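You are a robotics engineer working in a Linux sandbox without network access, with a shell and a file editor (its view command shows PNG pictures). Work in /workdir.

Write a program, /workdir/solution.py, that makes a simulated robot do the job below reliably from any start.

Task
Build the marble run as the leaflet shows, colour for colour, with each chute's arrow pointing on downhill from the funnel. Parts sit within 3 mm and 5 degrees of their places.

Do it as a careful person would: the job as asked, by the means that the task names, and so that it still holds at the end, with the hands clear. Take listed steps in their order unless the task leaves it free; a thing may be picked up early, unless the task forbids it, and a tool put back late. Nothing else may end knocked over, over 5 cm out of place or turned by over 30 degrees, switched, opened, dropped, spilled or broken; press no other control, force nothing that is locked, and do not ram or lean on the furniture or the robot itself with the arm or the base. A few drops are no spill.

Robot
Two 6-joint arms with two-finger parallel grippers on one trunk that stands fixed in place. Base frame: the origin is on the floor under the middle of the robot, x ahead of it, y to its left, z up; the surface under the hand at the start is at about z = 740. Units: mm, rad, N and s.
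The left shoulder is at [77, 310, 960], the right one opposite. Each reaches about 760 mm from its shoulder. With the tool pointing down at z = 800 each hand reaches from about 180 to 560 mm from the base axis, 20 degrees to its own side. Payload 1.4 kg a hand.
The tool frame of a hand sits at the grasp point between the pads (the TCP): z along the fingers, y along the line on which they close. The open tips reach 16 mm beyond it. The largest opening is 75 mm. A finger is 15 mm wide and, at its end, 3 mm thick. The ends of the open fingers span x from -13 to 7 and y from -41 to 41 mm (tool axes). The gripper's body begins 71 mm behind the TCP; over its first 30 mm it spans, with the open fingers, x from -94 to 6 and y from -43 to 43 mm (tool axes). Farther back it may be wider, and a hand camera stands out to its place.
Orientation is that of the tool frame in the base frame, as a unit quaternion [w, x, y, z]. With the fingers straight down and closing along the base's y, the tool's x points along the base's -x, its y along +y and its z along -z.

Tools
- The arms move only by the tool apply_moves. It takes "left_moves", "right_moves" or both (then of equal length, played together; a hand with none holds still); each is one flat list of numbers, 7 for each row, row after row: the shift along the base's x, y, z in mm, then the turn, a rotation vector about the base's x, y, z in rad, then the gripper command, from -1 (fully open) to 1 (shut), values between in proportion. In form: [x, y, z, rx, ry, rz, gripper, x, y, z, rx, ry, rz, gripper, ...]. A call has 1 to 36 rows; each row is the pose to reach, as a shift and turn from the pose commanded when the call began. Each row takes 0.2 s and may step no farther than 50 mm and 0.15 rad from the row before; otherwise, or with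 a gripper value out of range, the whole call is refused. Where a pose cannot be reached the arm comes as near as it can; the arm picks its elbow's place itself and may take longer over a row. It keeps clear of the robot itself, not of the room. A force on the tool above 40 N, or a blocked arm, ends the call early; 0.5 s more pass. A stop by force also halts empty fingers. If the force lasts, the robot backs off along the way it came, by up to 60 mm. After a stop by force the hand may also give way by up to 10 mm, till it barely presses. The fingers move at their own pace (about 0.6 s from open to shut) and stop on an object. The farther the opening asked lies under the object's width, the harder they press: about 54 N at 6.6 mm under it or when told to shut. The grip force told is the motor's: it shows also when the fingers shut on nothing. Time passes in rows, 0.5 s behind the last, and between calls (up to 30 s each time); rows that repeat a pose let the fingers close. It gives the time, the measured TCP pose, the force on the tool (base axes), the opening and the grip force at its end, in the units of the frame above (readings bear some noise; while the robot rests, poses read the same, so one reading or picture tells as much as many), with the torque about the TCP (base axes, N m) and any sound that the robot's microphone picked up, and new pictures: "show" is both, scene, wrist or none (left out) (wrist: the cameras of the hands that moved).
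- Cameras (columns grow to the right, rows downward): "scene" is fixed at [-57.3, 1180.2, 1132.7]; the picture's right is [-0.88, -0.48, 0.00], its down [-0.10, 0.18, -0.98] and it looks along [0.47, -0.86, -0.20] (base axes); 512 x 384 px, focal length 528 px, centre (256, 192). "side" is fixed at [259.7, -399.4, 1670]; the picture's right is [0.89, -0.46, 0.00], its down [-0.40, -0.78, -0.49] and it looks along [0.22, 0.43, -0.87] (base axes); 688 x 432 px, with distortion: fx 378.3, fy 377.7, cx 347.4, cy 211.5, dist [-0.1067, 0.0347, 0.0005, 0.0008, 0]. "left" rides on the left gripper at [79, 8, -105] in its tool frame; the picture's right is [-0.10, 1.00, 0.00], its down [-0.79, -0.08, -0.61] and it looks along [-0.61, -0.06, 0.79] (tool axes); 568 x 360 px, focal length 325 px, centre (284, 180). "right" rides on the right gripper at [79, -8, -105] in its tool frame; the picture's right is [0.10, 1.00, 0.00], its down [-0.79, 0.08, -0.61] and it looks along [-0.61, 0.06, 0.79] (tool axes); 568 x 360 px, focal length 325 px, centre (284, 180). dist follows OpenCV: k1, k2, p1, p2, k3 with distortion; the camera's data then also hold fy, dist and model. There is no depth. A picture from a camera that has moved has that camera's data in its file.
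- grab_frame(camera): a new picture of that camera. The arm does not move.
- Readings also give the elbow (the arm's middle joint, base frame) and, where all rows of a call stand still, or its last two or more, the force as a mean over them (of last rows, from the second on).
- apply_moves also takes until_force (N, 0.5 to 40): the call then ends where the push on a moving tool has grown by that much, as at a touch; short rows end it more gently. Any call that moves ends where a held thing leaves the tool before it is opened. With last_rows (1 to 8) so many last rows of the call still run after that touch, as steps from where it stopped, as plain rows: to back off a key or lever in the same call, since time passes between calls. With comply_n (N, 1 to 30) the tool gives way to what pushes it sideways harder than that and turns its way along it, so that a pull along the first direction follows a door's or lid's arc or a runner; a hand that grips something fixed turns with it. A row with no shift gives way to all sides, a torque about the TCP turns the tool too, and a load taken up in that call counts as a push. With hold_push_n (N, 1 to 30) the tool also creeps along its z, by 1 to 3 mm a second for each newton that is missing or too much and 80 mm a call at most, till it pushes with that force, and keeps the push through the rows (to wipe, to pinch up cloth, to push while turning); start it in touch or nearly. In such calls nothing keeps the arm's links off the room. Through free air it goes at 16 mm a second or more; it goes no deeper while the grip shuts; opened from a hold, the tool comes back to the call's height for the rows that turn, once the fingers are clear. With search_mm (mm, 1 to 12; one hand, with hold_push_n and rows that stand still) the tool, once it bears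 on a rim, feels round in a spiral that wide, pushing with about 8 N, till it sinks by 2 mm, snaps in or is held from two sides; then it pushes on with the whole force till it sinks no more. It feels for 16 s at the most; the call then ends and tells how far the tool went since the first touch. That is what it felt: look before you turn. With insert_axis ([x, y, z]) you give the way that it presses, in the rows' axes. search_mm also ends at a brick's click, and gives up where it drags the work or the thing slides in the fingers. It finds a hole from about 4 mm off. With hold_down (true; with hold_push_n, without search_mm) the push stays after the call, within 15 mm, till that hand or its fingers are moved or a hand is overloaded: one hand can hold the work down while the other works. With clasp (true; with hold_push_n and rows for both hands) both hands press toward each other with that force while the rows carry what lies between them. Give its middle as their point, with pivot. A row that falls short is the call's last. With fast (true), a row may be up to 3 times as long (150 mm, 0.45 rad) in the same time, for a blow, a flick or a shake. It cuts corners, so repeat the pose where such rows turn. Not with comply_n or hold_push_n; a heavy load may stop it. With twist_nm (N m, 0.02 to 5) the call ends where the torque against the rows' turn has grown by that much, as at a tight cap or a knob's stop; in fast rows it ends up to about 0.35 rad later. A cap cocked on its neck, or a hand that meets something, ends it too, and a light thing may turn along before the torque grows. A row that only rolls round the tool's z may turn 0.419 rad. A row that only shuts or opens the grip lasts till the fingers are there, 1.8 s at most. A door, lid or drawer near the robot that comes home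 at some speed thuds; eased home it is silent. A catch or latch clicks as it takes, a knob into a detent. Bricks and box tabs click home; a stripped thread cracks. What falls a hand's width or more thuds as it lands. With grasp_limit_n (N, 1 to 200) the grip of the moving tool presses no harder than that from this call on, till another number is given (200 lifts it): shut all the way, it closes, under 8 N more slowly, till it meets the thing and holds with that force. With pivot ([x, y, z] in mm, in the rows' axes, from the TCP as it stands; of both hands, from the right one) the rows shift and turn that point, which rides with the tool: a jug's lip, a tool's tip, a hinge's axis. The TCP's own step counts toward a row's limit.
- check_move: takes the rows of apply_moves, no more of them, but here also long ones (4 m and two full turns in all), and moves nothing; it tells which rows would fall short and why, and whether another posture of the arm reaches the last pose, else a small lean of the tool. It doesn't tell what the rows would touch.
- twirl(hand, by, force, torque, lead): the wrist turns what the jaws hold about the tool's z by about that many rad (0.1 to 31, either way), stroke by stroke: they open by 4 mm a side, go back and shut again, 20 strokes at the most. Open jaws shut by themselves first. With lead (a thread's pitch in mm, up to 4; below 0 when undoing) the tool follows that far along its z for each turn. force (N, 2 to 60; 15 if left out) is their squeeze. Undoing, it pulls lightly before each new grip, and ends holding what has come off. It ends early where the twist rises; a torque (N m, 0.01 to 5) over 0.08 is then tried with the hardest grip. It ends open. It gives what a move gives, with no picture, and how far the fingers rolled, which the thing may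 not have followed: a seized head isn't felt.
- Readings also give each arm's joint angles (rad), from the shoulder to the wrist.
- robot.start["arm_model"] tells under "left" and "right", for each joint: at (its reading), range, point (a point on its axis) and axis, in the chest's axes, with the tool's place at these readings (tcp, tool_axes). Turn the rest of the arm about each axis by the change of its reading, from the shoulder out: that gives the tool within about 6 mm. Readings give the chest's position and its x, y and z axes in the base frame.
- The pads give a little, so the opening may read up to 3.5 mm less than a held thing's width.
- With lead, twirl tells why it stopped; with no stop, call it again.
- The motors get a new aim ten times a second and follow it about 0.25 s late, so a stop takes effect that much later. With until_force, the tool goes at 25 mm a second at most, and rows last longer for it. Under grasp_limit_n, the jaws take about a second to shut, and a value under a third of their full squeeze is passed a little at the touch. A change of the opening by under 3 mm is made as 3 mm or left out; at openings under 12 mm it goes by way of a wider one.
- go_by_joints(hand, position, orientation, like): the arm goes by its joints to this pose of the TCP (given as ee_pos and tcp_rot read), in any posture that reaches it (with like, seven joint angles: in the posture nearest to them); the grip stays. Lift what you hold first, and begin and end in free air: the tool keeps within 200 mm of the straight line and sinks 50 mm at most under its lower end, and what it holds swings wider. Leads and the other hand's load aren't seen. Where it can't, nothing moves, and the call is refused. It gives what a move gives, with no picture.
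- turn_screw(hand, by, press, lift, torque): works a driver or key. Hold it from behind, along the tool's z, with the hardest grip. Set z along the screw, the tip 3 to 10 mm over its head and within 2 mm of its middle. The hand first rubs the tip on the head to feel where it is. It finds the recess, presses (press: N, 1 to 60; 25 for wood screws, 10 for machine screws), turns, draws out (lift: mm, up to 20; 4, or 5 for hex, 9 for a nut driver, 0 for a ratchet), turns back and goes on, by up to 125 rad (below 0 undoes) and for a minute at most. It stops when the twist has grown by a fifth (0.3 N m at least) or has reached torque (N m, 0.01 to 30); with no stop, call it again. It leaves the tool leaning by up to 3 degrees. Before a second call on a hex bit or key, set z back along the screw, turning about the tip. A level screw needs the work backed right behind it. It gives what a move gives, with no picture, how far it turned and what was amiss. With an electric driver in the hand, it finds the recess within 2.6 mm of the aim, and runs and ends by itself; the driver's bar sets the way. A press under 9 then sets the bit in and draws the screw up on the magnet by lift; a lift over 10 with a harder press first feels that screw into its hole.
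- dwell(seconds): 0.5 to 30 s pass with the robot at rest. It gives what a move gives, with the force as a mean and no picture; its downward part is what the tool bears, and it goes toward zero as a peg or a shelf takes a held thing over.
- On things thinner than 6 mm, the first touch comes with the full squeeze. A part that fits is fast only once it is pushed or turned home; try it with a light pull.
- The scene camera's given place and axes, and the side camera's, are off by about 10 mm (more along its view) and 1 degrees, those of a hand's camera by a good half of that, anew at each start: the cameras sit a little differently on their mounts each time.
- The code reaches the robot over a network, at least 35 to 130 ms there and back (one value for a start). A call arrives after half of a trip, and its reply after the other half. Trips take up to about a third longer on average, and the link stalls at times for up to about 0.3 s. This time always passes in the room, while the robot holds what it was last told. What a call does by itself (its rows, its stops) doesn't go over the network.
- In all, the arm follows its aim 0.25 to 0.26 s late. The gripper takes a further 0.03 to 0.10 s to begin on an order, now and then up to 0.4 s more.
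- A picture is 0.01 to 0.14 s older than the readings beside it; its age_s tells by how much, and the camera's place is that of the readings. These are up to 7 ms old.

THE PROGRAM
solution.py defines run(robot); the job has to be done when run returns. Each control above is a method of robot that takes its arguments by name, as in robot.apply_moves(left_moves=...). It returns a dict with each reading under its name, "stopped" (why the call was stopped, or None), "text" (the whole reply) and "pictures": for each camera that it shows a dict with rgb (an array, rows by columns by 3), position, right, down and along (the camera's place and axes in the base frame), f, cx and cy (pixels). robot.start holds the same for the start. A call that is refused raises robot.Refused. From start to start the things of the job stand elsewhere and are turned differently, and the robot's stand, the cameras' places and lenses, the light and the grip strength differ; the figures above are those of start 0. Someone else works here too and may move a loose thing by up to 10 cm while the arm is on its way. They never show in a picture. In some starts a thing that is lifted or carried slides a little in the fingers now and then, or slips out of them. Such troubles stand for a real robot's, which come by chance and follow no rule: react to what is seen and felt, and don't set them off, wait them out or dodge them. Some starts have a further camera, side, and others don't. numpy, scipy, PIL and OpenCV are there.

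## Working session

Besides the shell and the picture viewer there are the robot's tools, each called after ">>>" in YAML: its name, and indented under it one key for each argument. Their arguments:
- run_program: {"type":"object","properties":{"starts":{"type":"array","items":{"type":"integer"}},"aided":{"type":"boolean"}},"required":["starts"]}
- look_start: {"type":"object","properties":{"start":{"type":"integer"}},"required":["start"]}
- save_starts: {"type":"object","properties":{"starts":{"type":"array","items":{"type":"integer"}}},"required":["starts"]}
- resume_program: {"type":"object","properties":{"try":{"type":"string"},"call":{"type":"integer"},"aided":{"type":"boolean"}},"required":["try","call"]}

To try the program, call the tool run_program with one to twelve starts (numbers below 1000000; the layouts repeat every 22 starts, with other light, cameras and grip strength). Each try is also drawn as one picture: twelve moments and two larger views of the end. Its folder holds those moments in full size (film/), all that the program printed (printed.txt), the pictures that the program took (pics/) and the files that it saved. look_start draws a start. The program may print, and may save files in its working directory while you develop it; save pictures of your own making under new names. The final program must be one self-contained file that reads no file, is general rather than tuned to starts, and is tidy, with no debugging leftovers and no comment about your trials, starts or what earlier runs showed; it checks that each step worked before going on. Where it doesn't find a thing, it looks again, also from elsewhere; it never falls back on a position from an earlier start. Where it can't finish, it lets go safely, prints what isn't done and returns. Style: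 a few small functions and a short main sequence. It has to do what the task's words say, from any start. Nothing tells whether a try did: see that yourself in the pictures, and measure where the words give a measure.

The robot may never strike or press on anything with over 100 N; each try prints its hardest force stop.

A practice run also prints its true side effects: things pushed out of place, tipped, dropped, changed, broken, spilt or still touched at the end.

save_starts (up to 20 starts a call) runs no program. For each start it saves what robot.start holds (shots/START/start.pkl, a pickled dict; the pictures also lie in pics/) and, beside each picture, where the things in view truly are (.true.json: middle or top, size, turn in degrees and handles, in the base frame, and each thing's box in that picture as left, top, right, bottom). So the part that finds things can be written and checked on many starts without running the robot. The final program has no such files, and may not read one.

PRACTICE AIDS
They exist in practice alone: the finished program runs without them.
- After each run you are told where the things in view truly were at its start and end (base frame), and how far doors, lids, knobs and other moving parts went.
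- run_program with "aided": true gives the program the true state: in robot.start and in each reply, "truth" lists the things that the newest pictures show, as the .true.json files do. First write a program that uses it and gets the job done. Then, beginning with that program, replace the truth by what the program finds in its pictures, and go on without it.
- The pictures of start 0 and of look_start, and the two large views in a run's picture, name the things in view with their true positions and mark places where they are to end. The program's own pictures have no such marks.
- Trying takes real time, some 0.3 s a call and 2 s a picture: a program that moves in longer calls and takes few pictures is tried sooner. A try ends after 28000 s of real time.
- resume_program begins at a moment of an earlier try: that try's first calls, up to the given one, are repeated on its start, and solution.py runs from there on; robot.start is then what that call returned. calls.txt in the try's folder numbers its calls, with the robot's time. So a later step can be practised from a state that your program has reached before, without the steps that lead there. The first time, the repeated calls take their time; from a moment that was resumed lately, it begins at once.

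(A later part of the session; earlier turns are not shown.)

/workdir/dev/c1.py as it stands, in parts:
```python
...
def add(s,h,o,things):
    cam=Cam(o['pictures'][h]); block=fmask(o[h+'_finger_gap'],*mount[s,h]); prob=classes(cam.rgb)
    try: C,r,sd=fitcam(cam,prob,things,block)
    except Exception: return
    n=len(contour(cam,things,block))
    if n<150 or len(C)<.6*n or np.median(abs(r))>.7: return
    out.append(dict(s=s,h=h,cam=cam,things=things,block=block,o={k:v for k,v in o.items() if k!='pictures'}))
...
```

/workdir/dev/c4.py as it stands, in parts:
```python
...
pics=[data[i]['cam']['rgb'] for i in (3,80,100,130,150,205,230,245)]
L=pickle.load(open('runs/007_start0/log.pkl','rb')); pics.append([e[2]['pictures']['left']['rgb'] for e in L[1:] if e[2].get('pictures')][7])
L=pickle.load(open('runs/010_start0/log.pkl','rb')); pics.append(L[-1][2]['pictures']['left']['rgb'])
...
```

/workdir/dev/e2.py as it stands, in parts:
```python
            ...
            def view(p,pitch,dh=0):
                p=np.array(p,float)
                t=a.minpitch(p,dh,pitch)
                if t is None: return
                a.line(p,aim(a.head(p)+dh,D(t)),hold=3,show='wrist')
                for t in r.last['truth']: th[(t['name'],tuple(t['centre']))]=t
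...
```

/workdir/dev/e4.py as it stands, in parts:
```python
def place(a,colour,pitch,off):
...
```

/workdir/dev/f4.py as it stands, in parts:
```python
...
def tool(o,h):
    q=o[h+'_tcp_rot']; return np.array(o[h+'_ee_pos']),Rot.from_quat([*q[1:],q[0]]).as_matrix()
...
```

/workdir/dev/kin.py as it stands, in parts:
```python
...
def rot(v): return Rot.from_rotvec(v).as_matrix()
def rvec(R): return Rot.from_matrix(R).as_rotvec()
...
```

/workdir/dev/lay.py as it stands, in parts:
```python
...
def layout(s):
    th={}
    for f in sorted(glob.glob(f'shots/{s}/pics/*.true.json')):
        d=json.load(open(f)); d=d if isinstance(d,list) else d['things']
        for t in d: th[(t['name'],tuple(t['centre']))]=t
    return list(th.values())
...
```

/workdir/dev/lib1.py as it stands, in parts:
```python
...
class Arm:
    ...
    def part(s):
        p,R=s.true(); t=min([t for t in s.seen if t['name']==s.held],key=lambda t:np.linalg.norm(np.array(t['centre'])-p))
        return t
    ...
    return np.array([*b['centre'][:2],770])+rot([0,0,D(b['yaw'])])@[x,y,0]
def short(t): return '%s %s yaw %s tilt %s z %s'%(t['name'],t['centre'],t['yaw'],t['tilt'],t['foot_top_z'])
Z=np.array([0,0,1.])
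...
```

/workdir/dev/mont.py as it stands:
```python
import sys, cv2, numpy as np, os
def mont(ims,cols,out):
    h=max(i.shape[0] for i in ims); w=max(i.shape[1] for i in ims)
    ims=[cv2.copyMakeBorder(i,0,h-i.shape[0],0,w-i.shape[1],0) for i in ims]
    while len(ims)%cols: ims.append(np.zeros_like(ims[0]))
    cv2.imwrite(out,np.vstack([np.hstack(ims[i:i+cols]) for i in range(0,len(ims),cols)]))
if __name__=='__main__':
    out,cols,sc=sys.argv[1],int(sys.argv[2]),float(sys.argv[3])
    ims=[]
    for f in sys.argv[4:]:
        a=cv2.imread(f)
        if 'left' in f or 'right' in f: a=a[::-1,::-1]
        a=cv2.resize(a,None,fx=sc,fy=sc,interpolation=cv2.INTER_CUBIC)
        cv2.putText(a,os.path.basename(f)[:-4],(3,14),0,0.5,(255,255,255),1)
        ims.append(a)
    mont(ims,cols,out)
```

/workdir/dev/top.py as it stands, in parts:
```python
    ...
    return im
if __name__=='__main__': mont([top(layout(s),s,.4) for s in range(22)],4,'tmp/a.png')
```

```bash
cd /workdir; export OPENBLAS_NUM_THREADS=1; cat > dev/k2.py <<'E'
import sys,glob,pickle; sys.path.insert(0,'dev')
from kin import *
from scipy.optimize import least_squares
np.set_printoptions(precision=3,suppress=True,linewidth=200)
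def fk(q,x,s,c):
    sx,sz,l1,l2,e,l3,tx,tz,x0,y0=x[:10]
    R=rot([0,0,q[0]]); p=np.array([x0,y0*s,sz])+R@[sx,0,0]
    R=R@rot([0,q[1],0]); p=p+R@[0,0,l1]
    R=R@rot([0,q[2]-np.pi/2,0]); p=p+R@[l2,0,e]
    R=R@rot([0,q[3]-np.pi/2,0]); p=p+R@[0,0,-l3]
    R=R@rot([-q[4],0,0])@rot([0,0,-q[5]])@np.diag([-1.,1,-1])
    return c[0]+c[1]@(p+R@[tx,0,tz]),c[1]@R
D=[]
for f in sorted(glob.glob('runs/0*/log.pkl')):
    L=pickle.load(open(f,'rb')); st=L[0][2]
    for h,s in (('left',1),('right',-1)):
        E=[((np.array(o[h+'_joint angles'])[J]-[0,0,0,0,np.pi/2,0])*[-s,1,1,1,-s,-s],np.array(o[h+'_ee_pos']),Rot.from_quat(np.roll(o[h+'_tcp_rot'],-1)).as_matrix(),s,(np.array(o['chest position']),np.array(o['chest axes']).T)) for o in [e[2] for e in L] if h+'_ee_pos' in o]
        D+=[d for i,d in enumerate(E) if i==0 or abs(d[0]-E[i-1][0]).max()>.03]
for s in range(40):
    st=pickle.load(open(f'shots/{s}/start.pkl','rb'))
    if s%4==0 or abs(np.array(st['chest axes'])-np.eye(3)).max()>0: print(st['chest position'],st['chest axes'],st['left_ee_pos'],st['right_ee_pos'])
x0=np.r_[20,0,264,245,60,74,44,166,60,300.]
def rs(x):
    r=[]
    for q,p,R,s,c in D:
        pp,RR=fk(q,x,s,c); r+=[*(pp-p),*rvec(RR@R.T)*1000]
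    return np.array(r)
r=least_squares(rs,x0); print(len(D),r.x,rs(x0).reshape(-1,6).std(0),rs(x0).reshape(-1,6).mean(0),r.fun.reshape(-1,6).std(0))
E
python dev/k2.py
```

```text
[-0.0, -0.2, 959.9] [[1.0, 0.0, 0.0], [0.0, 1.0, 0.0], [0.0, 0.0, 1.0]] [273.7, 449.3, 991.3] [348.0, -186.1, 955.7]
[-0.1, 0.1, 959.8] [[1.0, 0.0, 0.0], [0.0, 1.0, 0.0], [0.0, 0.0, 1.0]] [335.9, 508.7, 957.1] [360.8, -162.4, 956.2]
[0.0, -0.1, 960.0] [[1.0, 0.0, 0.0], [0.0, 1.0, 0.0], [0.0, 0.0, 1.0]] [333.5, 516.6, 956.0] [257.4, -467.4, 987.4]
[-0.1, -0.0, 959.9] [[1.0, 0.0, 0.0], [0.0, 1.0, 0.0], [0.0, 0.0, 1.0]] [267.3, 454.1, 1008.3] [254.9, -470.5, 974.2]
[-0.1, 0.1, 959.9] [[1.0, 0.0, 0.0], [0.0, 1.0, 0.0], [0.0, 0.0, 1.0]] [277.5, 443.2, 953.9] [366.6, -203.3, 955.4]
[0.1, -0.1, 960.0] [[1.0, 0.0, 0.0], [0.0, 1.0, 0.0], [0.0, 0.0, 1.0]] [269.4, 453.5, 998.5] [315.4, -536.5, 956.8]
[-0.0, -0.1, 960.0] [[1.0, 0.0, 0.0], [0.0, 1.0, 0.0], [0.0, 0.0, 1.0]] [263.4, 454.3, 982.2] [322.5, -529.5, 957.1]
[-0.0, -0.1, 960.0] [[1.0, 0.0, 0.0], [0.0, 1.0, 0.0], [0.0, 0.0, 1.0]] [270.6, 451.9, 999.8] [315.6, -536.1, 956.2]
[0.0, 0.0, 960.0] [[1.0, 0.0, 0.0], [0.0, 1.0, 0.0], [0.0, 0.0, 1.0]] [333.3, 517.4, 956.2] [351.2, -181.2, 955.8]
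[0.1, -0.1, 960.0] [[1.0, 0.0, 0.0], [0.0, 1.0, 0.0], [0.0, 0.0, 1.0]] [275.4, 447.0, 1004.6] [288.8, -165.8, 1015.7]
433 [ 20.175   0.096 264.001 244.981  59.926  74.253  44.097 166.     59.966 300.048] [0.279 0.323 0.334 0.988 1.235 1.151] [-0.116 -0.093  0.222  0.038 -0.02  -0.036] [0.272 0.323 0.333 0.988 1.235 1.151]
```

```bash
cd /workdir; export OPENBLAS_NUM_THREADS=1; sed -i "s/(np.array(o\['chest position'\]),np.array(o\['chest axes'\]).T)/(np.array([0,0,960.]),np.eye(3))/; /^for s in range(40)/,+2d" dev/k2.py; cat >> dev/k2.py <<'E'
print(np.sqrt(np.diag(np.linalg.inv(r.jac.T@r.jac)))*.3)
def rs2(y):
    x=x0.copy(); x[[5,6,7]]=y; return rs(x)
r=least_squares(rs2,x0[[5,6,7]]); print(r.x,np.sqrt(np.diag(np.linalg.inv(r.jac.T@r.jac)))*.3,r.fun.reshape(-1,6).mean(0))
E
python dev/k2.py; ls runs/006_start1 runs/006_start1/pics | head -40; cat runs/010_start0/calls.txt | head -20
```

```text
433 [ 20.121   0.034 264.005 245.003  59.963  74.1    44.123 166.159  60.006 300.007] [0.259 0.3   0.328 0.988 1.235 1.151] [-0.119 -0.013  0.274  0.038 -0.017 -0.036] [0.251 0.296 0.328 0.988 1.235 1.151]
[0.108 0.137 0.061 0.055 0.059 0.195 0.064 0.189 0.054 0.02 ]
[ 74.268  44.023 166.039] [0.176 0.014 0.176] [-0.009 -0.008 -0.     0.038 -0.017 -0.036]
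runs/006_start1:
calls.txt
film
film.png
log.pkl
pics
printed.txt
solution.py

runs/006_start1/pics:
000_left.json
000_left.png
000_right.json
000_right.png
000_scene.json
000_scene.png
000_side.json
000_side.png
002_right.json
002_right.png
003_right.json
003_right.png
004_right.json
004_right.png
006_right.json
006_right.png
007_right.json
007_right.png
008_right.json
008_right.png
010_right.json
010_right.png
011_right.json
011_right.png
012_right.json
012_right.png
014_right.json
014_right.png
015_right.json
015_right.png
1 0.8 s go_by_joints
2 3.1 s apply_moves
3 3.2 s grab_frame
4 3.9 s grab_frame
5 6.5 s apply_moves
6 6.5 s grab_frame
7 7.8 s apply_moves
8 7.8 s grab_frame
9 9.3 s apply_moves
10 9.3 s grab_frame
11 10.6 s apply_moves
12 11.5 s apply_moves
13 11.6 s grab_frame
14 13.2 s apply_moves
15 15.0 s apply_moves
16 15.1 s grab_frame
17 16.1 s apply_moves
18 17.1 s apply_moves
19 17.1 s grab_frame
20 19.0 s apply_moves
```

```bash
mkdir -p /workdir/src && cd /workdir && cat > src/a_geometry.py <<'E'
"""Builds the marble run of the leaflet with two arms and their hand cameras.

Units are mm and rad. A pose is a 4 x 4 matrix; most geometry also takes stacks of poses.
"""
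from collections import namedtuple
from functools import lru_cache

import cv2
import numpy as np
from scipy.spatial.transform import Rotation

TABLE = 740.0
SOCKETS = {"red": (-55, 55), "blue": (55, 55), "yellow": (55, -55), "green": (-55, -55)}
FIRST_FOOT, STOREY, SPIGOT = 20.0, 48.0, 10.0

# A place of the leaflet: the part, the towers it stands in (a chute's arrow points from the
# first to the second) and its storey.
Place = namedtuple("Place", "colour kind towers storey")
LEAFLET = [
    [Place(colour, "column", (colour,), 0) for colour in ("red", "blue", "yellow", "green")],
    [Place("blue", "column", ("blue",), 1), Place("red", "column", ("red",), 1)],
    [Place("teal", "chute", ("yellow", "green"), 1)],
    [Place("red", "column", ("red",), 2)],
    [Place("purple", "chute", ("blue", "yellow"), 2)],
    [Place("orange", "chute", ("red", "blue"), 3)],
    [Place("pink", "turret", ("blue",), 4), Place("pink", "turret", ("green",), 2),
     Place("pink", "turret", ("yellow",), 3), Place("yellow", "funnel", ("red",), 4)],
]


# ---------------------------------------------------------------- poses

X, Y, Z = 0, 1, 2


def shift(offset):
    offset = np.asarray(offset, float)
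    pose = np.tile(np.eye(4), offset.shape[:-1] + (1, 1))
    pose[..., :3, 3] = offset
    return pose


def turn(axis, angle):
    pose = np.tile(np.eye(4), np.shape(angle) + (1, 1))
    i, j = (axis + 1) % 3, (axis + 2) % 3
    pose[..., i, i] = pose[..., j, j] = np.cos(angle)
    pose[..., j, i], pose[..., i, j] = np.sin(angle), -np.sin(angle)
    return pose


def twist(motion):
    """The pose for a shift and a rotation vector."""
    pose = shift(motion[:3])
    pose[:3, :3] = Rotation.from_rotvec(motion[3:6]).as_matrix()
    return pose


def difference(goal, pose):
    """The shift and the rotation vector from pose to goal, in the outer frame's axes."""
    turned = Rotation.from_matrix(goal[:3, :3] @ pose[:3, :3].T)
    return np.r_[goal[:3, 3] - pose[:3, 3], turned.as_rotvec()]


def moved(pose, points):
    return np.asarray(points) @ np.swapaxes(pose[..., :3, :3], -1, -2) + pose[..., None, :3, 3]


def raised(pose, height):
    return shift((0, 0, height)) @ pose


def aim(heading, pitch):
    """The tool pointing down, then leaning forward by pitch, its jaws closing level."""
    return turn(Z, heading) @ turn(Y, np.pi - pitch)


inverse, norm = np.linalg.inv, np.linalg.norm


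# ---------------------------------------------------------------- the arm

SIDES = {"left": 1, "right": -1}
LINKS = [((0, 0, 0), Z), ((20, 0, 0), Y), ((0, 0, 264), Y), ((245, 0, 60), Y),
         ((0, 0, -74.3), X), ((0, 0, 0), Z)]
FLANGE = turn(Y, np.pi) @ shift((44, 0, 166))
UPPER_ARM, FOREARM, ELBOW_BEND = 264.0, np.hypot(245, 60), np.arctan2(245, 60)
LIMITS = np.array([[-2.4, -1.5, 0.12 - ELBOW_BEND, -3.08, -1.5, -2.03],
                   [2.4, 2.0, 1.45, -0.05, 1.5, 2.03]])


def shoulder(side):
    return np.array([60.0, 300.0 * SIDES[side], 960.0])


def joint_frames(side, q):
    """The poses of the six joints and of the tool."""
    frames = [shift(shoulder(side))]
    for i, (offset, axis) in enumerate(LINKS):
        frames.append(frames[-1] @ shift(offset) @ turn(axis, q[..., i]))
    return frames[1:] + [frames[-1] @ FLANGE]


def tool_pose(side, q):
    return joint_frames(side, q)[-1]


def jacobian(side, q, point):
    """How a point riding with the tool shifts and turns with each joint."""
    frames = joint_frames(side, q)
    axes = np.array([frame[:3, axis] for frame, (_, axis) in zip(frames, LINKS)])
    levers = point - np.array([frame[:3, 3] for frame in frames[:6]])
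    return np.vstack([np.cross(axes, levers).T, axes.T])


def solve_joints(side, pose):
    """The joint angles for a pose, with the elbow straight where it is out of reach."""
    wrist = pose @ inverse(FLANGE)
    x, y, z = np.moveaxis(wrist[..., :3, 3] - shoulder(side), -1, 0)
    heading = np.arctan2(y, x)
    m = turn(Z, -heading) @ wrist
    lean = np.arctan2(m[..., 0, 2], m[..., 2, 2])
    out, up = np.hypot(x, y) - 20 + 74.3 * np.sin(lean), z + 74.3 * np.cos(lean)
    cosine = (out ** 2 + up ** 2 - UPPER_ARM ** 2 - FOREARM ** 2) / (2 * UPPER_ARM * FOREARM)
    bend = np.maximum(np.arccos(np.clip(cosine, -1, 1)), LIMITS[0, 2] + ELBOW_BEND)
    lift = np.arctan2(out, up) - np.arctan2(FOREARM * np.sin(bend),
                                            UPPER_ARM + FOREARM * np.cos(bend))
    elbow = bend - ELBOW_BEND
    return np.stack([heading, lift, elbow, lean - lift - elbow,
                     -np.arcsin(np.clip(m[..., 1, 2], -1, 1)),
                     np.arctan2(m[..., 1, 0], m[..., 1, 1])], -1)


def leeway(q):
    """How far the joints are from the nearest of their limits."""
    return np.minimum(q - LIMITS[0], LIMITS[1] - q).min(-1)


# The outline of a finger in the tool frame, with y counted from its pad.
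FINGER = np.array([[-48.3, 1.8, -33.6], [-6.4, -0.3, 13.7], [4.7, 0.2, 15.4], [5.5, 2.4, 15.2],
                   [5.7, 7.3, -12.3], [5.8, 23.7, -51.8]])


def nominal_mount(side):
    """The hand camera in the tool frame: x right, y down, z along its view."""
    s = SIDES[side]
    axes = [[-0.1 * s, 0.995, 0], [-0.787, -0.08 * s, -0.611], [-0.608, -0.0615 * s, 0.791]]
    pose = shift((79, 7.8 * s, -104.7))
    pose[:3, :3] = Rotation.from_matrix(np.transpose(axes)).as_matrix()
    return pose


def both_fingers(points, gap):
    points = points + (0, gap / 2, 0)
    return np.vstack([points, points * (1, -1, 1)])


def along(corners, counts):
    """Points spread over the sides of a chain of corners."""
    corners = np.asarray(corners, float)
    return np.vstack([a + (np.arange(n)[:, None] + 0.5) / max(n, 1) * (b - a)
                      for a, b, n in zip(corners, corners[1:], counts)])


def grid(*ranges):
    return np.stack(np.meshgrid(*ranges, indexing="ij"), -1).reshape(-1, len(ranges)).astype(float)


def hand_points(mount, gap):
    """Points on the outside of the fingers, gripper, camera and wrist, in the tool frame."""
    finger = np.vstack([FINGER[1:], along(FINGER, (5, 0, 0, 2, 3)),
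                        [(-6, 2.5, 13), (-18, 5, -3), (-30, 9, -18), (-48, 12, -34),
                         (-66, 14, -56), (-28, 20, -52)]])
    body = grid((-94, -69, -44, -19, 6), (-43, -22, 0, 22, 43), (-66,))
    sides = grid((-94, -44, 6), (-45, 0, 45), (-101, -140))
    wrist = grid((-125, -85, -5), (-38, 0, 38), (-150, -200))
    camera = moved(mount, grid((-13, 0, 13), (-13, 13), (-27, -14, -1)))
    stalk = along([(6, 0, -116), camera.mean(0)], (4,)) + (0, 0, 4)
    return np.vstack([both_fingers(finger, gap), body, sides, wrist, camera, stalk])


# ---------------------------------------------------------------- the parts

RING = np.linspace(0, 2 * np.pi, 48, endpoint=False)
TUBE, PLUG = 17.6, 14.3


def lathe(profile, x=0, y=0):
    return np.vstack([np.c_[x + r * np.cos(RING), y + r * np.sin(RING), np.full(len(RING), z)]
                      for r, z in profile])


def stem(top, x=0):
    return [lathe([(PLUG, 0), (PLUG, SPIGOT)], x), lathe([(TUBE, SPIGOT), (TUBE, top)], x)]


def trough(start, end):
    return np.array([(x, y, z - 0.131 * x) for x in (start, end) for y in (-12.5, 12.5)
                     for z in (19.2, 32.8)])


# The convex pieces of each kind of part; z runs up from its foot, a chute's arrow along x.
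SHAPES = {
    "column": stem(58),
    "turret": stem(22) + [lathe([(21.9, 22), (21.9, 30.3), (2.1, 55.8)])],
    "funnel": stem(34) + [lathe([(TUBE, 34), (39.5, 50), (39.5, 57.6)])],
    "chute": stem(58, -55) + stem(58, 55) + [trough(-42, 0), trough(0, 42)],
}
PLATE = np.vstack([lathe([(18, 0), (18, 14.5)], x, y) for x, y in grid((-76.3, 76.3), (-76.3, 76.3))])
FEET = {kind: np.array([(-55.0, 0, 0), (55.0, 0, 0)] if kind == "chute" else [(0.0, 0, 0)])
        for kind in SHAPES}

# Each kind as short upright drums (x, y, z, radius, half height), for keeping clear of it.
DRUMS = {
    "column": [(0, 0, z, TUBE, 7) for z in (7, 22, 37, 51)],
    "turret": [(0, 0, 9, TUBE, 9), (0, 0, 26, 22, 5), (0, 0, 36, 17, 5), (0, 0, 48, 9, 8)],
    "funnel": [(0, 0, 9, TUBE, 9), (0, 0, 27, TUBE, 9), (0, 0, 41, 30, 5), (0, 0, 52, 39.5, 6)],
    "chute": [(x, 0, z, TUBE, 7) for x in (-55, 55) for z in (7, 22, 37, 51)]
             + [(x, 0, 26 - 0.131 * x, 13.5, 7) for x in range(-33, 34, 11)],
    "base": [(x, y, 7, 26, 7.5) for x, y in grid(*[np.linspace(-72, 72, 6)] * 2)]
            + [(x, y, 15, TUBE, 15) for x, y in SOCKETS.values()],
}


def seat(place):
    """The pose of a place in the frame of the base."""
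    first, last = np.array(SOCKETS[place.towers[0]]), np.array(SOCKETS[place.towers[-1]])
    x, y = last - first
    return shift((*(first + last) / 2, FIRST_FOOT + STOREY * place.storey)) @ turn(Z, np.arctan2(y, x))


def coloured_pieces(colour, kind):
    if kind != "base":
        return [(colour, piece) for piece in SHAPES[kind]]
    sockets = [(name, lathe(profile, *at)) for name, at in SOCKETS.items()
               for profile in ([(22.3, 3.4), (TUBE, 7.5)], [(TUBE, 7.5), (TUBE, 29.8)])]
    return [("pale", PLATE)] + sockets


def on_table(kind, pose):
    """The pose shifted up or down till the part touches the table."""
    points = PLATE if kind == "base" else np.vstack(SHAPES[kind])
    return raised(pose, TABLE - moved(pose, points)[:, Z].min())


class Thing:
    """A part or the base. Its pose is kept in the frame of what carries it: the table (None),
    the base or an arm."""

    def __init__(self, colour, kind, pose):
        self.colour, self.kind, self.local = colour, kind, pose
        self.pieces = coloured_pieces(colour, kind)
        self.carrier = self.place = None

    @property
    def pose(self):
        return self.local if self.carrier is None else self.carrier.pose @ self.local

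    def __str__(self):
        return f"{self.colour} {self.kind}"


E
cat > src/c_planning.py <<'E'
# ---------------------------------------------------------------- free room

CELL, ROOMY = 2.5, 40
ROOM_CORNER, ROOM_CELLS = np.array([200.0, -680.0, TABLE - 10]), np.array([280, 544, 136])


def pillars(kind, pose):
    """A thing as pillars that rise from the table: rows of x, y, top and radius."""
    drums = np.array(DRUMS[kind], float)
    level, slant = abs(pose[Z, Z]), norm(pose[:2, Z])
    middle, radius, half = moved(pose, drums[:, :3]), drums[:, 3], drums[:, 4]
    return np.c_[middle[:, :2], middle[:, Z] + half * level + radius * slant,
                 np.hypot(radius, half * slant)]


def pillar_distance(x, y, z, pillar):
    beside, above = np.hypot(x - pillar[0], y - pillar[1]) - pillar[3], z - pillar[2]
    outside = np.hypot(np.maximum(beside, 0), np.maximum(above, 0))
    return outside + np.minimum(np.maximum(beside, above), 0)


class Room:
    """The distance from any point to the table and to the things on it."""

    def __init__(self, things):
        axes = [(ROOM_CORNER[i] + CELL * np.arange(ROOM_CELLS[i])).astype(np.float32) for i in range(3)]
        self.cells = np.full(ROOM_CELLS, ROOMY, np.int8)
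        for thing in things:
            for pillar in pillars(thing.kind, thing.pose).astype(np.float32):
                reach = pillar[3] + ROOMY
                i, j = (slice(*np.searchsorted(axes[a], pillar[a] + (-reach, reach) * np.ones(2)))
                        for a in (X, Y))
                k = slice(np.searchsorted(axes[Z], pillar[2] + ROOMY))
                distance = pillar_distance(axes[X][i, None, None], axes[Y][j, None], axes[Z][k], pillar)
                self.cells[i, j, k] = np.minimum(self.cells[i, j, k], np.rint(distance))

    def from_things(self, points):
        index = np.clip(np.rint((points - ROOM_CORNER) / CELL).astype(int), 0, ROOM_CELLS - 1)
        return self.cells[index[..., X], index[..., Y], index[..., Z]].min(-1)

    def clearance(self, points):
        return np.minimum(self.from_things(points), points[..., Z].min(-1) - TABLE)


def part_points(kind):
    """Points on the outside of a part."""
    return np.vstack([lathe([(r, z - half), (r, z + half)], x, y)[::8] for x, y, z, r, half in DRUMS[kind]])


# ---------------------------------------------------------------- grasps and routes

# Where the pads close on each kind: the lines they meet at, the width there, the top of that
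# stretch and, with their costs, the heights to which the fingertips may come down.
Hold = namedtuple("Hold", "lines width opening top depths")
HOLDS = {
    "column": Hold([(0, 0)], 35, 54, 58, {24: 0, 36: 0.3, 46: 2}),
    "turret": Hold([(0, 0)], 44, 62, 30, {15: 0, 20: 0.7, 23: 3}),
    "funnel": Hold([(0, -38), (0, 38)], 4, 24, 58, {50.5: 0}),
    "chute": Hold([(-55, 0), (55, 0)], 35, 54, 58, {28: 0, 38: 0.4, 45: 1}),
}
HOVER, MOVE_COST = 14.0, 8.0
Leg = namedtuple("Leg", "cost arm grasp start end")


def crowding(clearance):
    return np.where(clearance >= 2, (10 / np.maximum(clearance, 1.0)) ** 2, np.inf)


def grasp_pose(hold, line, heading, pitch, depth):
    tip, inward = FINGER[1:3].mean(0) * (1, 0, 1), np.array([-0.35, 0, -0.94])
    pose = aim(heading, pitch)
    x, y, _ = moved(pose, [tip + inward * min(13, 0.6 * (hold.top - depth))])[0]
    return shift((line[0] - x, line[1] - y, depth - moved(pose, FINGER[1:3])[:, Z].min())) @ pose


@lru_cache(None)
def grasps(kind, upright):
    """Tool poses in the frame of a part, and their costs."""
    hold = HOLDS[kind]
    headings = np.radians(np.arange(0, 360, 10)) if kind == "chute" else [0.0]
    pitches = np.arange(10, 56, 9) if kind == "chute" else np.r_[10:46:7, 48:73:2]
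    if not upright:
        pitches = np.arange(-70, 91, 10)
    options = [(grasp_pose(hold, line, heading, np.radians(pitch), depth), cost + ((pitch - 30) / 22) ** 2)
               for line in hold.lines for heading in headings for pitch in pitches
               for depth, cost in hold.depths.items()]
    poses, costs = map(np.array, zip(*options))
    if kind == "chute":
        hand = [moved(poses, hand_points(nominal_mount("left"), gap)) for gap in (hold.width, hold.opening)]
        x, y, z = np.moveaxis(np.concatenate(hand, 1), -1, 0)
        for pillar in pillars(kind, np.eye(4)):
            gripped = (abs(pillar[X]) > 50) & (pillar[X] * poses[:, X, 3] > 0)
            close = pillar_distance(x, y, z, pillar).min(1) < (4 if abs(pillar[X]) < 50 else 15)
            costs[close & ~gripped] = np.inf
    return poses[np.isfinite(costs)], costs[np.isfinite(costs)]


def alike(kind, pose, count=72):
    """The poses in which a part looks and fits the same."""
    return pose @ turn(Z, np.zeros(1) if kind == "chute" else np.arange(count) * 2 * np.pi / count)


def tool_costs(arm, tools, opening, room):
    """The cost of working with the tool in each of these poses; infinite where it can't."""
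    q = arm.joints_for(tools)
    margin = np.minimum(leeway(q), leeway(arm.joints_for(raised(tools, HOVER))))
    usable = margin > 0.04
    costs = np.full(margin.shape, np.inf)
    clearance = room.clearance(moved(tools[usable], hand_points(arm.mount, opening)))
    costs[usable] = (crowding(clearance) + (0.22 / margin[usable]) ** 1.5
                     + (q[usable][:, 4] / 0.6) ** 2 + (q[usable][:, 5] / 1.5) ** 2)
    return costs


class Stop:
    """A pose of a part, with the cost of each arm's holding it there by each grasp."""

    def __init__(self, kind, pose, tools, arms, room, count=72):
        self.pose, self.poses = pose, alike(kind, pose, count)
        costs = np.array([tool_costs(arm, self.poses[:, None] @ tools, HOLDS[kind].opening, room)
                          for arm in arms])
        self.costs, self.best = costs.min(1), costs.argmin(1)


def leg(start, end, arms, tools, grasp_costs):
    """The cheapest way to carry a part from one stop to another in one grasp."""
    costs = start.costs + end.costs + grasp_costs + MOVE_COST
    best = np.unravel_index(np.argmin(costs), costs.shape)
    return Leg(costs[best], arms[best[0]], tools[best[1]],
               start.poses[start.best[best]], end.poses[end.best[best]])


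def free_spots(kind, attitude, room, count):
    """Poses on the open table in front of the robot at which a part can be set down."""
    yaws = np.arange(0, 360, 360 if kind != "chute" and attitude[Z, Z] > 0.9 else 30)
    poses = (shift(grid(np.arange(420, 601, 30), np.arange(-450, 451, 30), (0,)))[:, None]
             @ turn(Z, np.radians(yaws)) @ on_table(kind, attitude))
    points = moved(poses, part_points(kind))
    free = (room.from_things(points) >= 22) & (points[..., X].min(-1) > 385)
    chosen = []
    for column in range(len(yaws)):
        spots = poses[free[:, column], column]
        chosen += list(spots[np.unique(np.linspace(0, len(spots) - 1, count // len(yaws)).astype(int))]
                       if len(spots) else [])
    return chosen


def route(part, goal, arms, things, perches=()):
    """The cheapest legs that bring a part to the goal, by way of the table or a perch if need be."""
    kind, room = part.kind, Room([thing for thing in things if thing is not part])
    upright = part.pose[Z, Z] > 0.9
    tools, grasp_costs = grasps(kind, upright)
    start, end = (Stop(kind, pose, tools, arms, room) for pose in (part.pose, goal))
    best = [leg(start, end, arms, tools, grasp_costs)]
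    if total(best) < 2.6 * MOVE_COST or not np.isfinite(start.costs).any():
        return best
    spots = free_spots(kind, np.eye(4), room, 200 if kind == "chute" else 80) + list(perches)
    for stop in (Stop(kind, pose, tools, arms, room, 24) for pose in spots):
        legs = [leg(start, stop, arms, tools, grasp_costs), leg(stop, end, arms, tools, grasp_costs)]
        best = min(best, legs, key=total)
    return best


def total(legs):
    return sum(leg.cost for leg in legs)


E
cat > dev/p1.py <<'E'
import sys,time; sys.path.insert(0,'dev')
from lay import layout
exec(open('src/a_geometry.py').read()); exec(open('src/c_planning.py').read())
np.set_printoptions(precision=1,suppress=True,linewidth=200)
class A:
    def __init__(s,side): s.side=side; s.mount=nominal_mount(side)
    def joints_for(s,T): return solve_joints(s.side,T)
def things_of(s):
    out=[]
    for t in layout(s):
        c,k=t['name'].split()[0],t['name'].split()[-1]
        if k in DRUMS: out.append(Thing(c,k,shift((*t['centre'][:2],740))@turn(Z,np.radians(t['yaw']))))
    return out
def desc(l,kind,room):
    o=[]
    for P in (l.start,l.end):
        T=P@l.grasp; q=l.arm.joints_for(raised(T,HOVER)); hd=np.degrees(np.arctan2(-T[0,1],T[1,1]))
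        o.append('(%d,%d,%d) h%d c%d m%.2f'%(*P[:3,3],hd,room.clearance(moved(T,hand_points(l.arm.mount,HOLDS[kind].opening))),leeway(q)))
    return '%s p%d z%d %s>%s'%(l.arm.side[0],np.degrees(np.arccos(-l.grasp[2,2])),l.grasp[2,3],*o)
if __name__=='__main__':
  q=np.array([.3,.5,-.2,-1.1,.4,-.7]); print(solve_joints('left',tool_pose('left',q))-q, aim(0,0.)[:3,:3].round(2))
  arms=[A('left'),A('right')]
  for s in map(int,sys.argv[1:]):
    t0=time.time(); T=things_of(s); base=[t for t in T if t.kind=='base'][0]; print('== layout',s)
    for step in LEAFLET:
      for pl in step:
        goal=base.pose@seat(pl); c=[t for t in T if (t.colour,t.kind)==pl[:2] and t.place is None]
        perches=[base.pose@seat(p) for p in step if p!=pl and p[:2]==pl[:2] and not any(t.place==p for t in T)]
        rs=[(route(p,goal,arms,T,perches),p) for p in c]
        ok=[r for r in rs if total(r[0])<60]
        legs,p=max(ok,key=lambda r:total(r[0])) if ok and pl.kind=='column' else min(rs,key=lambda r:total(r[0]))
        room=Room([t for t in T if t is not p])
        if total(legs)>float(__import__('os').environ.get('TH',0)): print(' ',p,pl.towers,pl.storey,[int(min(total(r[0]),999)) for r in rs],' | '.join(desc(l,p.kind,room) for l in legs) if np.isfinite(total(legs)) else '')
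        p.local=goal; p.place=pl
    print('  time %.1f'%(time.time()-t0))
E
export OPENBLAS_NUM_THREADS=1; python dev/p1.py 0 14
```

```text
[-0. -0.  0. -0.  0.  0.] [[-1.  0.  0.]
 [ 0.  1.  0.]
 [-0.  0. -1.]]
== layout 0
  red column ('red',) 0 [8, 11, 8] r p54 z48 (692,-102,740) h-7 c24 m0.59>(633,91,760) h35 c22 m0.34
  blue column ('blue',) 0 [9, 9] l p45 z50 (417,285,740) h-3 c35 m0.43>(623,-17,760) h-30 c27 m0.55
  yellow column ('yellow',) 0 [8] r p31 z39 (468,-290,740) h2 c23 m0.89>(514,-7,760) h30 c18 m1.01
  green column ('green',) 0 [8] l p31 z39 (554,213,740) h-10 c23 m1.27>(524,101,760) h-25 c18 m1.22
  blue column ('blue',) 1 [9] r p45 z38 (470,-121,740) h22 c23 m0.81>(623,-17,808) h30 c18 m0.66
  red column ('red',) 1 [9, 9] l p38 z39 (470,402,740) h14 c23 m0.82>(633,91,808) h-20 c17 m0.57
  teal chute ('yellow', 'green') 1 [19] r p27 z53 (619,-158,740) h-22 c29 m0.50>(510,-360,740) h29 c37 m0.95 | r p27 z43 (510,-360,740) h-40 c27 m1.02>(519,46,808) h74 c20 m0.60
  red column ('red',) 2 [9] l p38 z39 (483,208,740) h-11 c23 m0.87>(633,91,856) h-25 c17 m0.39
  purple chute ('blue', 'yellow') 2 [9] r p27 z53 (548,-204,740) h-24 c37 m0.94>(569,-12,856) h54 c30 m0.54
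  orange chute ('red', 'blue') 3 [10] l p45 z59 (615,252,740) h-2 c28 m1.29>(628,37,904) h-15 c35 m0.51
  pink turret ('blue',) 4 [10, 10, 10] r p52 z28 (478,-214,740) h12 c14 m0.59>(623,-17,952) h24 c15 m0.50
  pink turret ('green',) 2 [9, 10] l p31 z30 (493,284,740) h0 c14 m1.00>(524,101,856) h-20 c15 m0.93
  pink turret ('yellow',) 3 [10] r p52 z28 (740,-203,740) h9 c14 m0.42>(514,-7,904) h30 c15 m1.31
  yellow funnel ('red',) 4 [9] l p50 z63 (713,284,740) h-4 c40 m0.74>(633,91,952) h-25 c40 m0.45
  time 4.6
== layout 14
  red column ('red',) 0 [9, 14, 9] r p62 z57 (722,-105,740) h21 c10 m0.72>(649,127,760) h35 c23 m0.22
  blue column ('blue',) 0 [9, 10] l p50 z37 (455,286,740) h0 c22 m0.50>(680,21,760) h-24 c18 m0.38
  yellow column ('yellow',) 0 [8] r p31 z39 (566,-321,740) h0 c23 m1.25>(574,-9,760) h31 c18 m0.57
  green column ('green',) 0 [8] l p31 z39 (545,225,740) h-10 c23 m1.30>(543,96,760) h-24 c18 m1.11
  blue column ('blue',) 1 [10] l p52 z37 (409,-83,740) h-46 c23 m1.03>(680,21,808) h-19 c17 m0.39
  red column ('red',) 1 [9, 9] l p38 z39 (437,202,740) h-15 c23 m0.67>(649,127,808) h-9 c18 m0.51
  teal chute ('yellow', 'green') 1 [20] r p27 z53 (633,-198,740) h-40 c37 m0.28>(450,-60,740) h110 c31 m0.48 | l p27 z53 (450,-60,740) h-50 c34 m1.04>(559,43,808) h-3 c29 m0.82
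  red column ('red',) 2 [9] l p38 z39 (454,358,740) h6 c23 m0.71>(649,127,856) h-14 c17 m0.32
  purple chute ('blue', 'yellow') 2 [13] r p36 z53 (541,-185,740) h-65 c22 m0.19>(627,6,856) h56 c29 m0.34
  orange chute ('red', 'blue') 3 [10] l p45 z59 (631,300,740) h-19 c23 m1.12>(664,74,904) h-4 c36 m0.42
  pink turret ('blue',) 4 [17, 17, 22] l p58 z35 (444,-211,740) h-52 c7 m0.99>(680,21,952) h-24 c19 m0.13
  pink turret ('green',) 2 [9, 10] l p31 z30 (567,322,740) h0 c14 m1.23>(543,96,856) h-19 c14 m0.88
  pink turret ('yellow',) 3 [10] r p52 z28 (744,-203,740) h9 c14 m0.36>(574,-9,904) h35 c15 m1.01
  yellow funnel ('red',) 4 [9] l p50 z63 (728,284,740) h3 c40 m0.60>(649,127,952) h-9 c40 m0.41
  time 5.4
```

```bash
cd /workdir; export OPENBLAS_NUM_THREADS=1; TH=13 python dev/p1.py $(seq 0 21) | grep -v "teal\|time"; TH=21 python dev/p1.py $(seq 0 21) | grep "teal"
```

```text
[-0. -0.  0. -0.  0.  0.] [[-1.  0.  0.]
 [ 0.  1.  0.]
 [-0.  0. -1.]]
== layout 0
== layout 1
  red column ('red',) 0 [9, 13, 9] r p62 z47 (737,-120,740) h5 c8 m0.56>(675,75,760) h35 c13 m0.28
== layout 2
  red column ('red',) 0 [9, 15, 9] r p64 z56 (689,-108,740) h-14 c12 m0.80>(679,85,760) h39 c18 m0.26
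== layout 3
  red column ('red',) 0 [9, 13, 8] l p59 z57 (723,21,740) h-20 c10 m0.30>(626,105,760) h-16 c29 m1.13
== layout 4
== layout 5
== layout 6
  red column ('red',) 0 [10, 26, 10] r p66 z56 (749,-110,740) h-14 c4 m0.15>(696,82,760) h35 c8 m0.10
  pink turret ('yellow',) 3 [16] r p58 z35 (772,-194,740) h5 c7 m0.21>(555,17,904) h29 c20 m1.19
== layout 7
== layout 8
  red column ('red',) 2 [999] 
  pink turret ('yellow',) 3 [14] r p56 z32 (764,-168,740) h9 c9 m0.11>(535,-31,904) h30 c17 m1.29
== layout 9
  red column ('red',) 0 [9, 20, 9] r p54 z36 (716,-87,740) h3 c15 m0.35>(510,-90,740) h29 c19 m0.90 | l p45 z38 (510,-90,740) h-45 c23 m1.03>(691,108,760) h-16 c17 m0.41
  pink turret ('blue',) 4 [21, 21, 22] l p31 z30 (540,290,740) h0 c14 m1.24>(582,120,856) h-21 c14 m0.72 | r p62 z26 (582,120,856) h38 c14 m0.82>(679,0,952) h23 c15 m0.31
== layout 10
== layout 11
== layout 12
== layout 13
  pink turret ('blue',) 4 [16, 16, 16] r p58 z35 (690,-277,740) h3 c7 m1.02>(680,-28,952) h22 c18 m0.20
== layout 14
  red column ('red',) 0 [9, 14, 9] r p62 z57 (722,-105,740) h21 c10 m0.72>(649,127,760) h35 c23 m0.22
  purple chute ('blue', 'yellow') 2 [13] r p36 z53 (541,-185,740) h-65 c22 m0.19>(627,6,856) h56 c29 m0.34
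  pink turret ('blue',) 4 [17, 17, 22] l p58 z35 (444,-211,740) h-52 c7 m0.99>(680,21,952) h-24 c19 m0.13
== layout 15
== layout 16
  red column ('red',) 0 [8, 14, 8] r p62 z47 (737,-93,740) h-7 c8 m0.22>(598,114,760) h37 c13 m0.79
== layout 17
  red column ('red',) 0 [9, 15, 9] r p64 z56 (690,-129,740) h-21 c12 m0.75>(678,84,760) h40 c18 m0.28
== layout 18
== layout 19
== layout 20
== layout 21
```

```bash
cd /workdir; export OPENBLAS_NUM_THREADS=1; sed -i 's/{24: 0, 36: 0.3, 46: 2}/{24: 0, 36: 0.3, 46: 2, 51: 6}/' src/c_planning.py; cat > dev/p2.py <<'E'
from p1 import *
T=things_of(8); p=max([t for t in T if t.kind=='column'],key=lambda t:t.pose[0,3]); a=A('right')
for rem in (None,'teal','marble'):
  room=Room([t for t in T if t is not p and t.colour!=rem]); print(rem)
  for depth in (46,51):
    for pitch in (62,64,66,68,70):
        row=[]
        for hd in range(0,45,3):
            G=p.pose.copy(); G[:3,:3]=np.eye(3); G=G@grasp_pose(HOLDS['column'],(0,0),np.radians(hd),np.radians(pitch),depth)
            m=leeway(a.joints_for(G)); row.append('%3d'%room.clearance(moved(G,hand_points(a.mount,54))) if m>0.001 else '  .')
        print(depth,pitch,''.join(row))
E
python dev/p2.py
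```

```text
None
46 62   .  .  .  .  .  .  .  .  .  .  .  .  .  .  .
46 64   .  .  .  .  .  .  .  .  .  .  .  .  .  .  .
46 66   .  .  .  .  .  . -5 -3 -1  .  .  .  .  .  .
46 68   .  .  .  .-14-11-10 -6 -1 -8-17-12  .  .  .
46 70   .  .-17-15-18-14-12 -6 -4-10-16-13-13-15  .
51 62   .  .  .  .  .  .  .  .  .  .  .  .  .  .  .
51 64   .  .  .  .  .  .  .  .  .  .  .  .  .  .  .
51 66   .  .  .  .  . -2 -2  0  0 -8-13  .  .  .  .
51 68   .  .  .-10-10-10 -5 -3 -1 -8-14-14-14  .  .
51 70   .-12-12-12-14-11-10 -6 -1 -8-17-12-14-15  .
teal
46 62   .  .  .  .  .  .  .  .  .  .  .  .  .  .  .
46 64   .  .  .  .  .  .  .  .  .  .  .  .  .  .  .
46 66   .  .  .  .  .  . -5 -3  1  .  .  .  .  .  .
46 68   .  .  .  .-14-11-10 -6  0  1  1  1  .  .  .
46 70   .  .-17-15-18-14-12 -6 -4 -4 -4 -4 -4 -4  .
51 62   .  .  .  .  .  .  .  .  .  .  .  .  .  .  .
51 64   .  .  .  .  .  .  .  .  .  .  .  .  .  .  .
51 66   .  .  .  .  . -2 -2  0  4  8 11  .  .  .  .
51 68   .  .  .-10-10-10 -5 -3  1  6  6  6  6  .  .
51 70   .-12-12-12-14-11-10 -6  0  0  0  0  0  0  .
marble
46 62   .  .  .  .  .  .  .  .  .  .  .  .  .  .  .
46 64   .  .  .  .  .  .  .  .  .  .  .  .  .  .  .
46 66   .  .  .  .  .  .  6  6 -1  .  .  .  .  .  .
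46 68   .  .  .  .  1  1  1  1 -1 -8-17-12  .  .  .
46 70   .  . -4 -4 -4 -4 -4 -4 -4-10-16-13-13-15  .
51 62   .  .  .  .  .  .  .  .  .  .  .  .  .  .  .
51 64   .  .  .  .  .  .  .  .  .  .  .  .  .  .  .
51 66   .  .  .  .  . 11 11  8  0 -8-13  .  .  .  .
51 68   .  .  .  6  6  6  6  6 -1 -8-14-14-14  .  .
51 70   .  0  0  0  0  0  0  0 -1 -8-17-12-14-15  .
```

```bash
cd /workdir; export OPENBLAS_NUM_THREADS=1; python - <<'E'
import sys,pickle,cv2; sys.path.insert(0,'dev')
from lay import *
from mont import mont
print({tuple(t['foot_top_z'])[0] for s in range(40) for t in layout(s)}, {t['name'] for s in range(40) for t in layout(s)})
L=pickle.load(open('runs/006_start20/log.pkl','rb')); ims=[]
for i,e in enumerate(L[1:]):
    o=e[2]
    for h,p in o.get('pictures',{}).items():
        print(i+1,h,o[h+'_ee_pos'],o[h+'_tcp_rot'],o[h+'_finger_gap'],end=' | ')
        a=cv2.resize(p['rgb'][::-1,::-1,::-1],None,fx=.7,fy=.7); cv2.putText(a,str(i+1),(3,14),0,.5,(255,255,255)); ims.append(a)
mont(ims[:16],4,'tmp/a.png')
E
```

```text
{740.0} {'teal chute', 'yellow funnel', 'red column', 'blue column', 'pink turret', 'green column', 'purple chute', 'yellow column', 'marble run base', 'orange chute'}
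2 right [416.1, -279.1, 1040.3] [0.17, -0.031, 0.985, 0.009] 75.0 | 3 right [416.2, -279.2, 1040.4] [0.17, -0.031, 0.985, 0.009] 56.0 | 4 right [416.2, -279.3, 1040.4] [0.17, -0.031, 0.985, 0.009] 38.0 | 5 right [417.6, -279.1, 1040.7] [0.171, -0.031, 0.985, 0.01] 19.0 | 6 right [417.7, -279.2, 1040.7] [0.171, -0.031, 0.985, 0.01] 0.0 | 7 right [417.8, -279.0, 1040.8] [0.171, -0.029, 0.985, 0.009] 75.0 | 8 right [450.3, -100.8, 1042.9] [0.177, -0.227, 0.957, 0.047] 75.0 | 9 right [404.7, -130.4, 976.3] [0.034, -0.366, 0.93, 0.01] 75.0 | 10 right [478.5, 20.9, 904.6] [0.161, -0.319, 0.932, 0.059] 75.0 | 11 right [527.6, 22.6, 839.2] [0.275, -0.286, 0.914, 0.088] 75.0 | 12 right [568.4, 49.9, 863.6] [0.375, -0.145, 0.914, 0.062] 75.0 | 13 right [482.9, -46.3, 891.3] [0.165, -0.259, 0.951, 0.042] 75.0 | 14 right [601.6, -158.9, 866.4] [0.205, -0.284, 0.935, 0.054] 75.0 | 15 right [526.6, -156.2, 855.5] [0.322, -0.156, 0.932, 0.057] 75.0 | 16 right [679.5, -118.2, 868.0] [0.362, -0.104, 0.925, 0.044] 75.0 | 17 right [390.8, -163.6, 858.1] [0.238, -0.132, 0.962, 0.035] 75.0 | 18 right [456.5, -108.4, 863.5] [0.203, -0.098, 0.974, 0.024] 75.0 | 19 right [439.6, -310.6, 856.2] [0.265, -0.053, 0.963, 0.014] 75.0 | 20 right [681.1, -239.2, 868.5] [0.35, 0.055, 0.935, -0.016] 75.0 | 21 right [385.0, -382.2, 957.3] [0.088, 0.124, 0.988, -0.015] 75.0 | 23 left [415.7, 279.1, 1039.6] [0.169, 0.03, 0.985, -0.007] 75.0 | 24 left [416.0, 279.4, 1039.7] [0.17, 0.03, 0.985, -0.008] 56.0 | 25 left [416.1, 279.3, 1039.8] [0.17, 0.029, 0.985, -0.007] 38.0 | 26 left [416.1, 279.3, 1039.8] [0.17, 0.029, 0.985, -0.007] 19.0 | 27 left [416.2, 279.2, 1039.8] [0.17, 0.029, 0.985, -0.007] 0.0 | 28 left [416.0, 279.3, 1039.8] [0.17, 0.028, 0.985, -0.008] 75.0 | 29 left [450.3, 99.9, 1042.6] [0.175,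 0.228, 0.957, -0.043] 75.0 | 30 left [404.0, 129.4, 975.5] [0.032, 0.367, 0.93, -0.011] 75.0 | 31 left [478.9, 80.6, 907.1] [0.173, 0.238, 0.955, -0.047] 75.0 | 32 left [531.3, 79.0, 858.7] [0.299, 0.207, 0.929, -0.066] 75.0 | 33 left [568.0, 54.3, 863.2] [0.377, 0.075, 0.923, -0.03] 75.0 | 34 left [479.9, 152.8, 888.9] [0.162, 0.163, 0.973, -0.025] 75.0 | 35 left [405.3, 235.5, 857.2] [0.342, 0.257, 0.898, -0.102] 75.0 | 36 left [742.8, 239.8, 870.5] [0.461, 0.186, 0.863, -0.093] 75.0 | 37 left [462.1, 233.0, 857.8] [0.267, 0.139, 0.953, -0.041] 75.0 | 38 left [474.4, 367.5, 862.5] [0.272, 0.105, 0.956, -0.024] 75.0 | 39 left [521.6, 210.2, 862.7] [0.189, 0.056, 0.98, -0.014] 75.0 | 40 left [483.1, 305.4, 861.6] [0.092, 0.057, 0.994, -0.002] 75.0 | 41 left [581.7, 264.0, 864.7] [0.231, 0.035, 0.972, -0.011] 75.0 | 42 left [384.9, 379.5, 956.7] [0.087, -0.122, 0.989, 0.01] 75.0 | 
```

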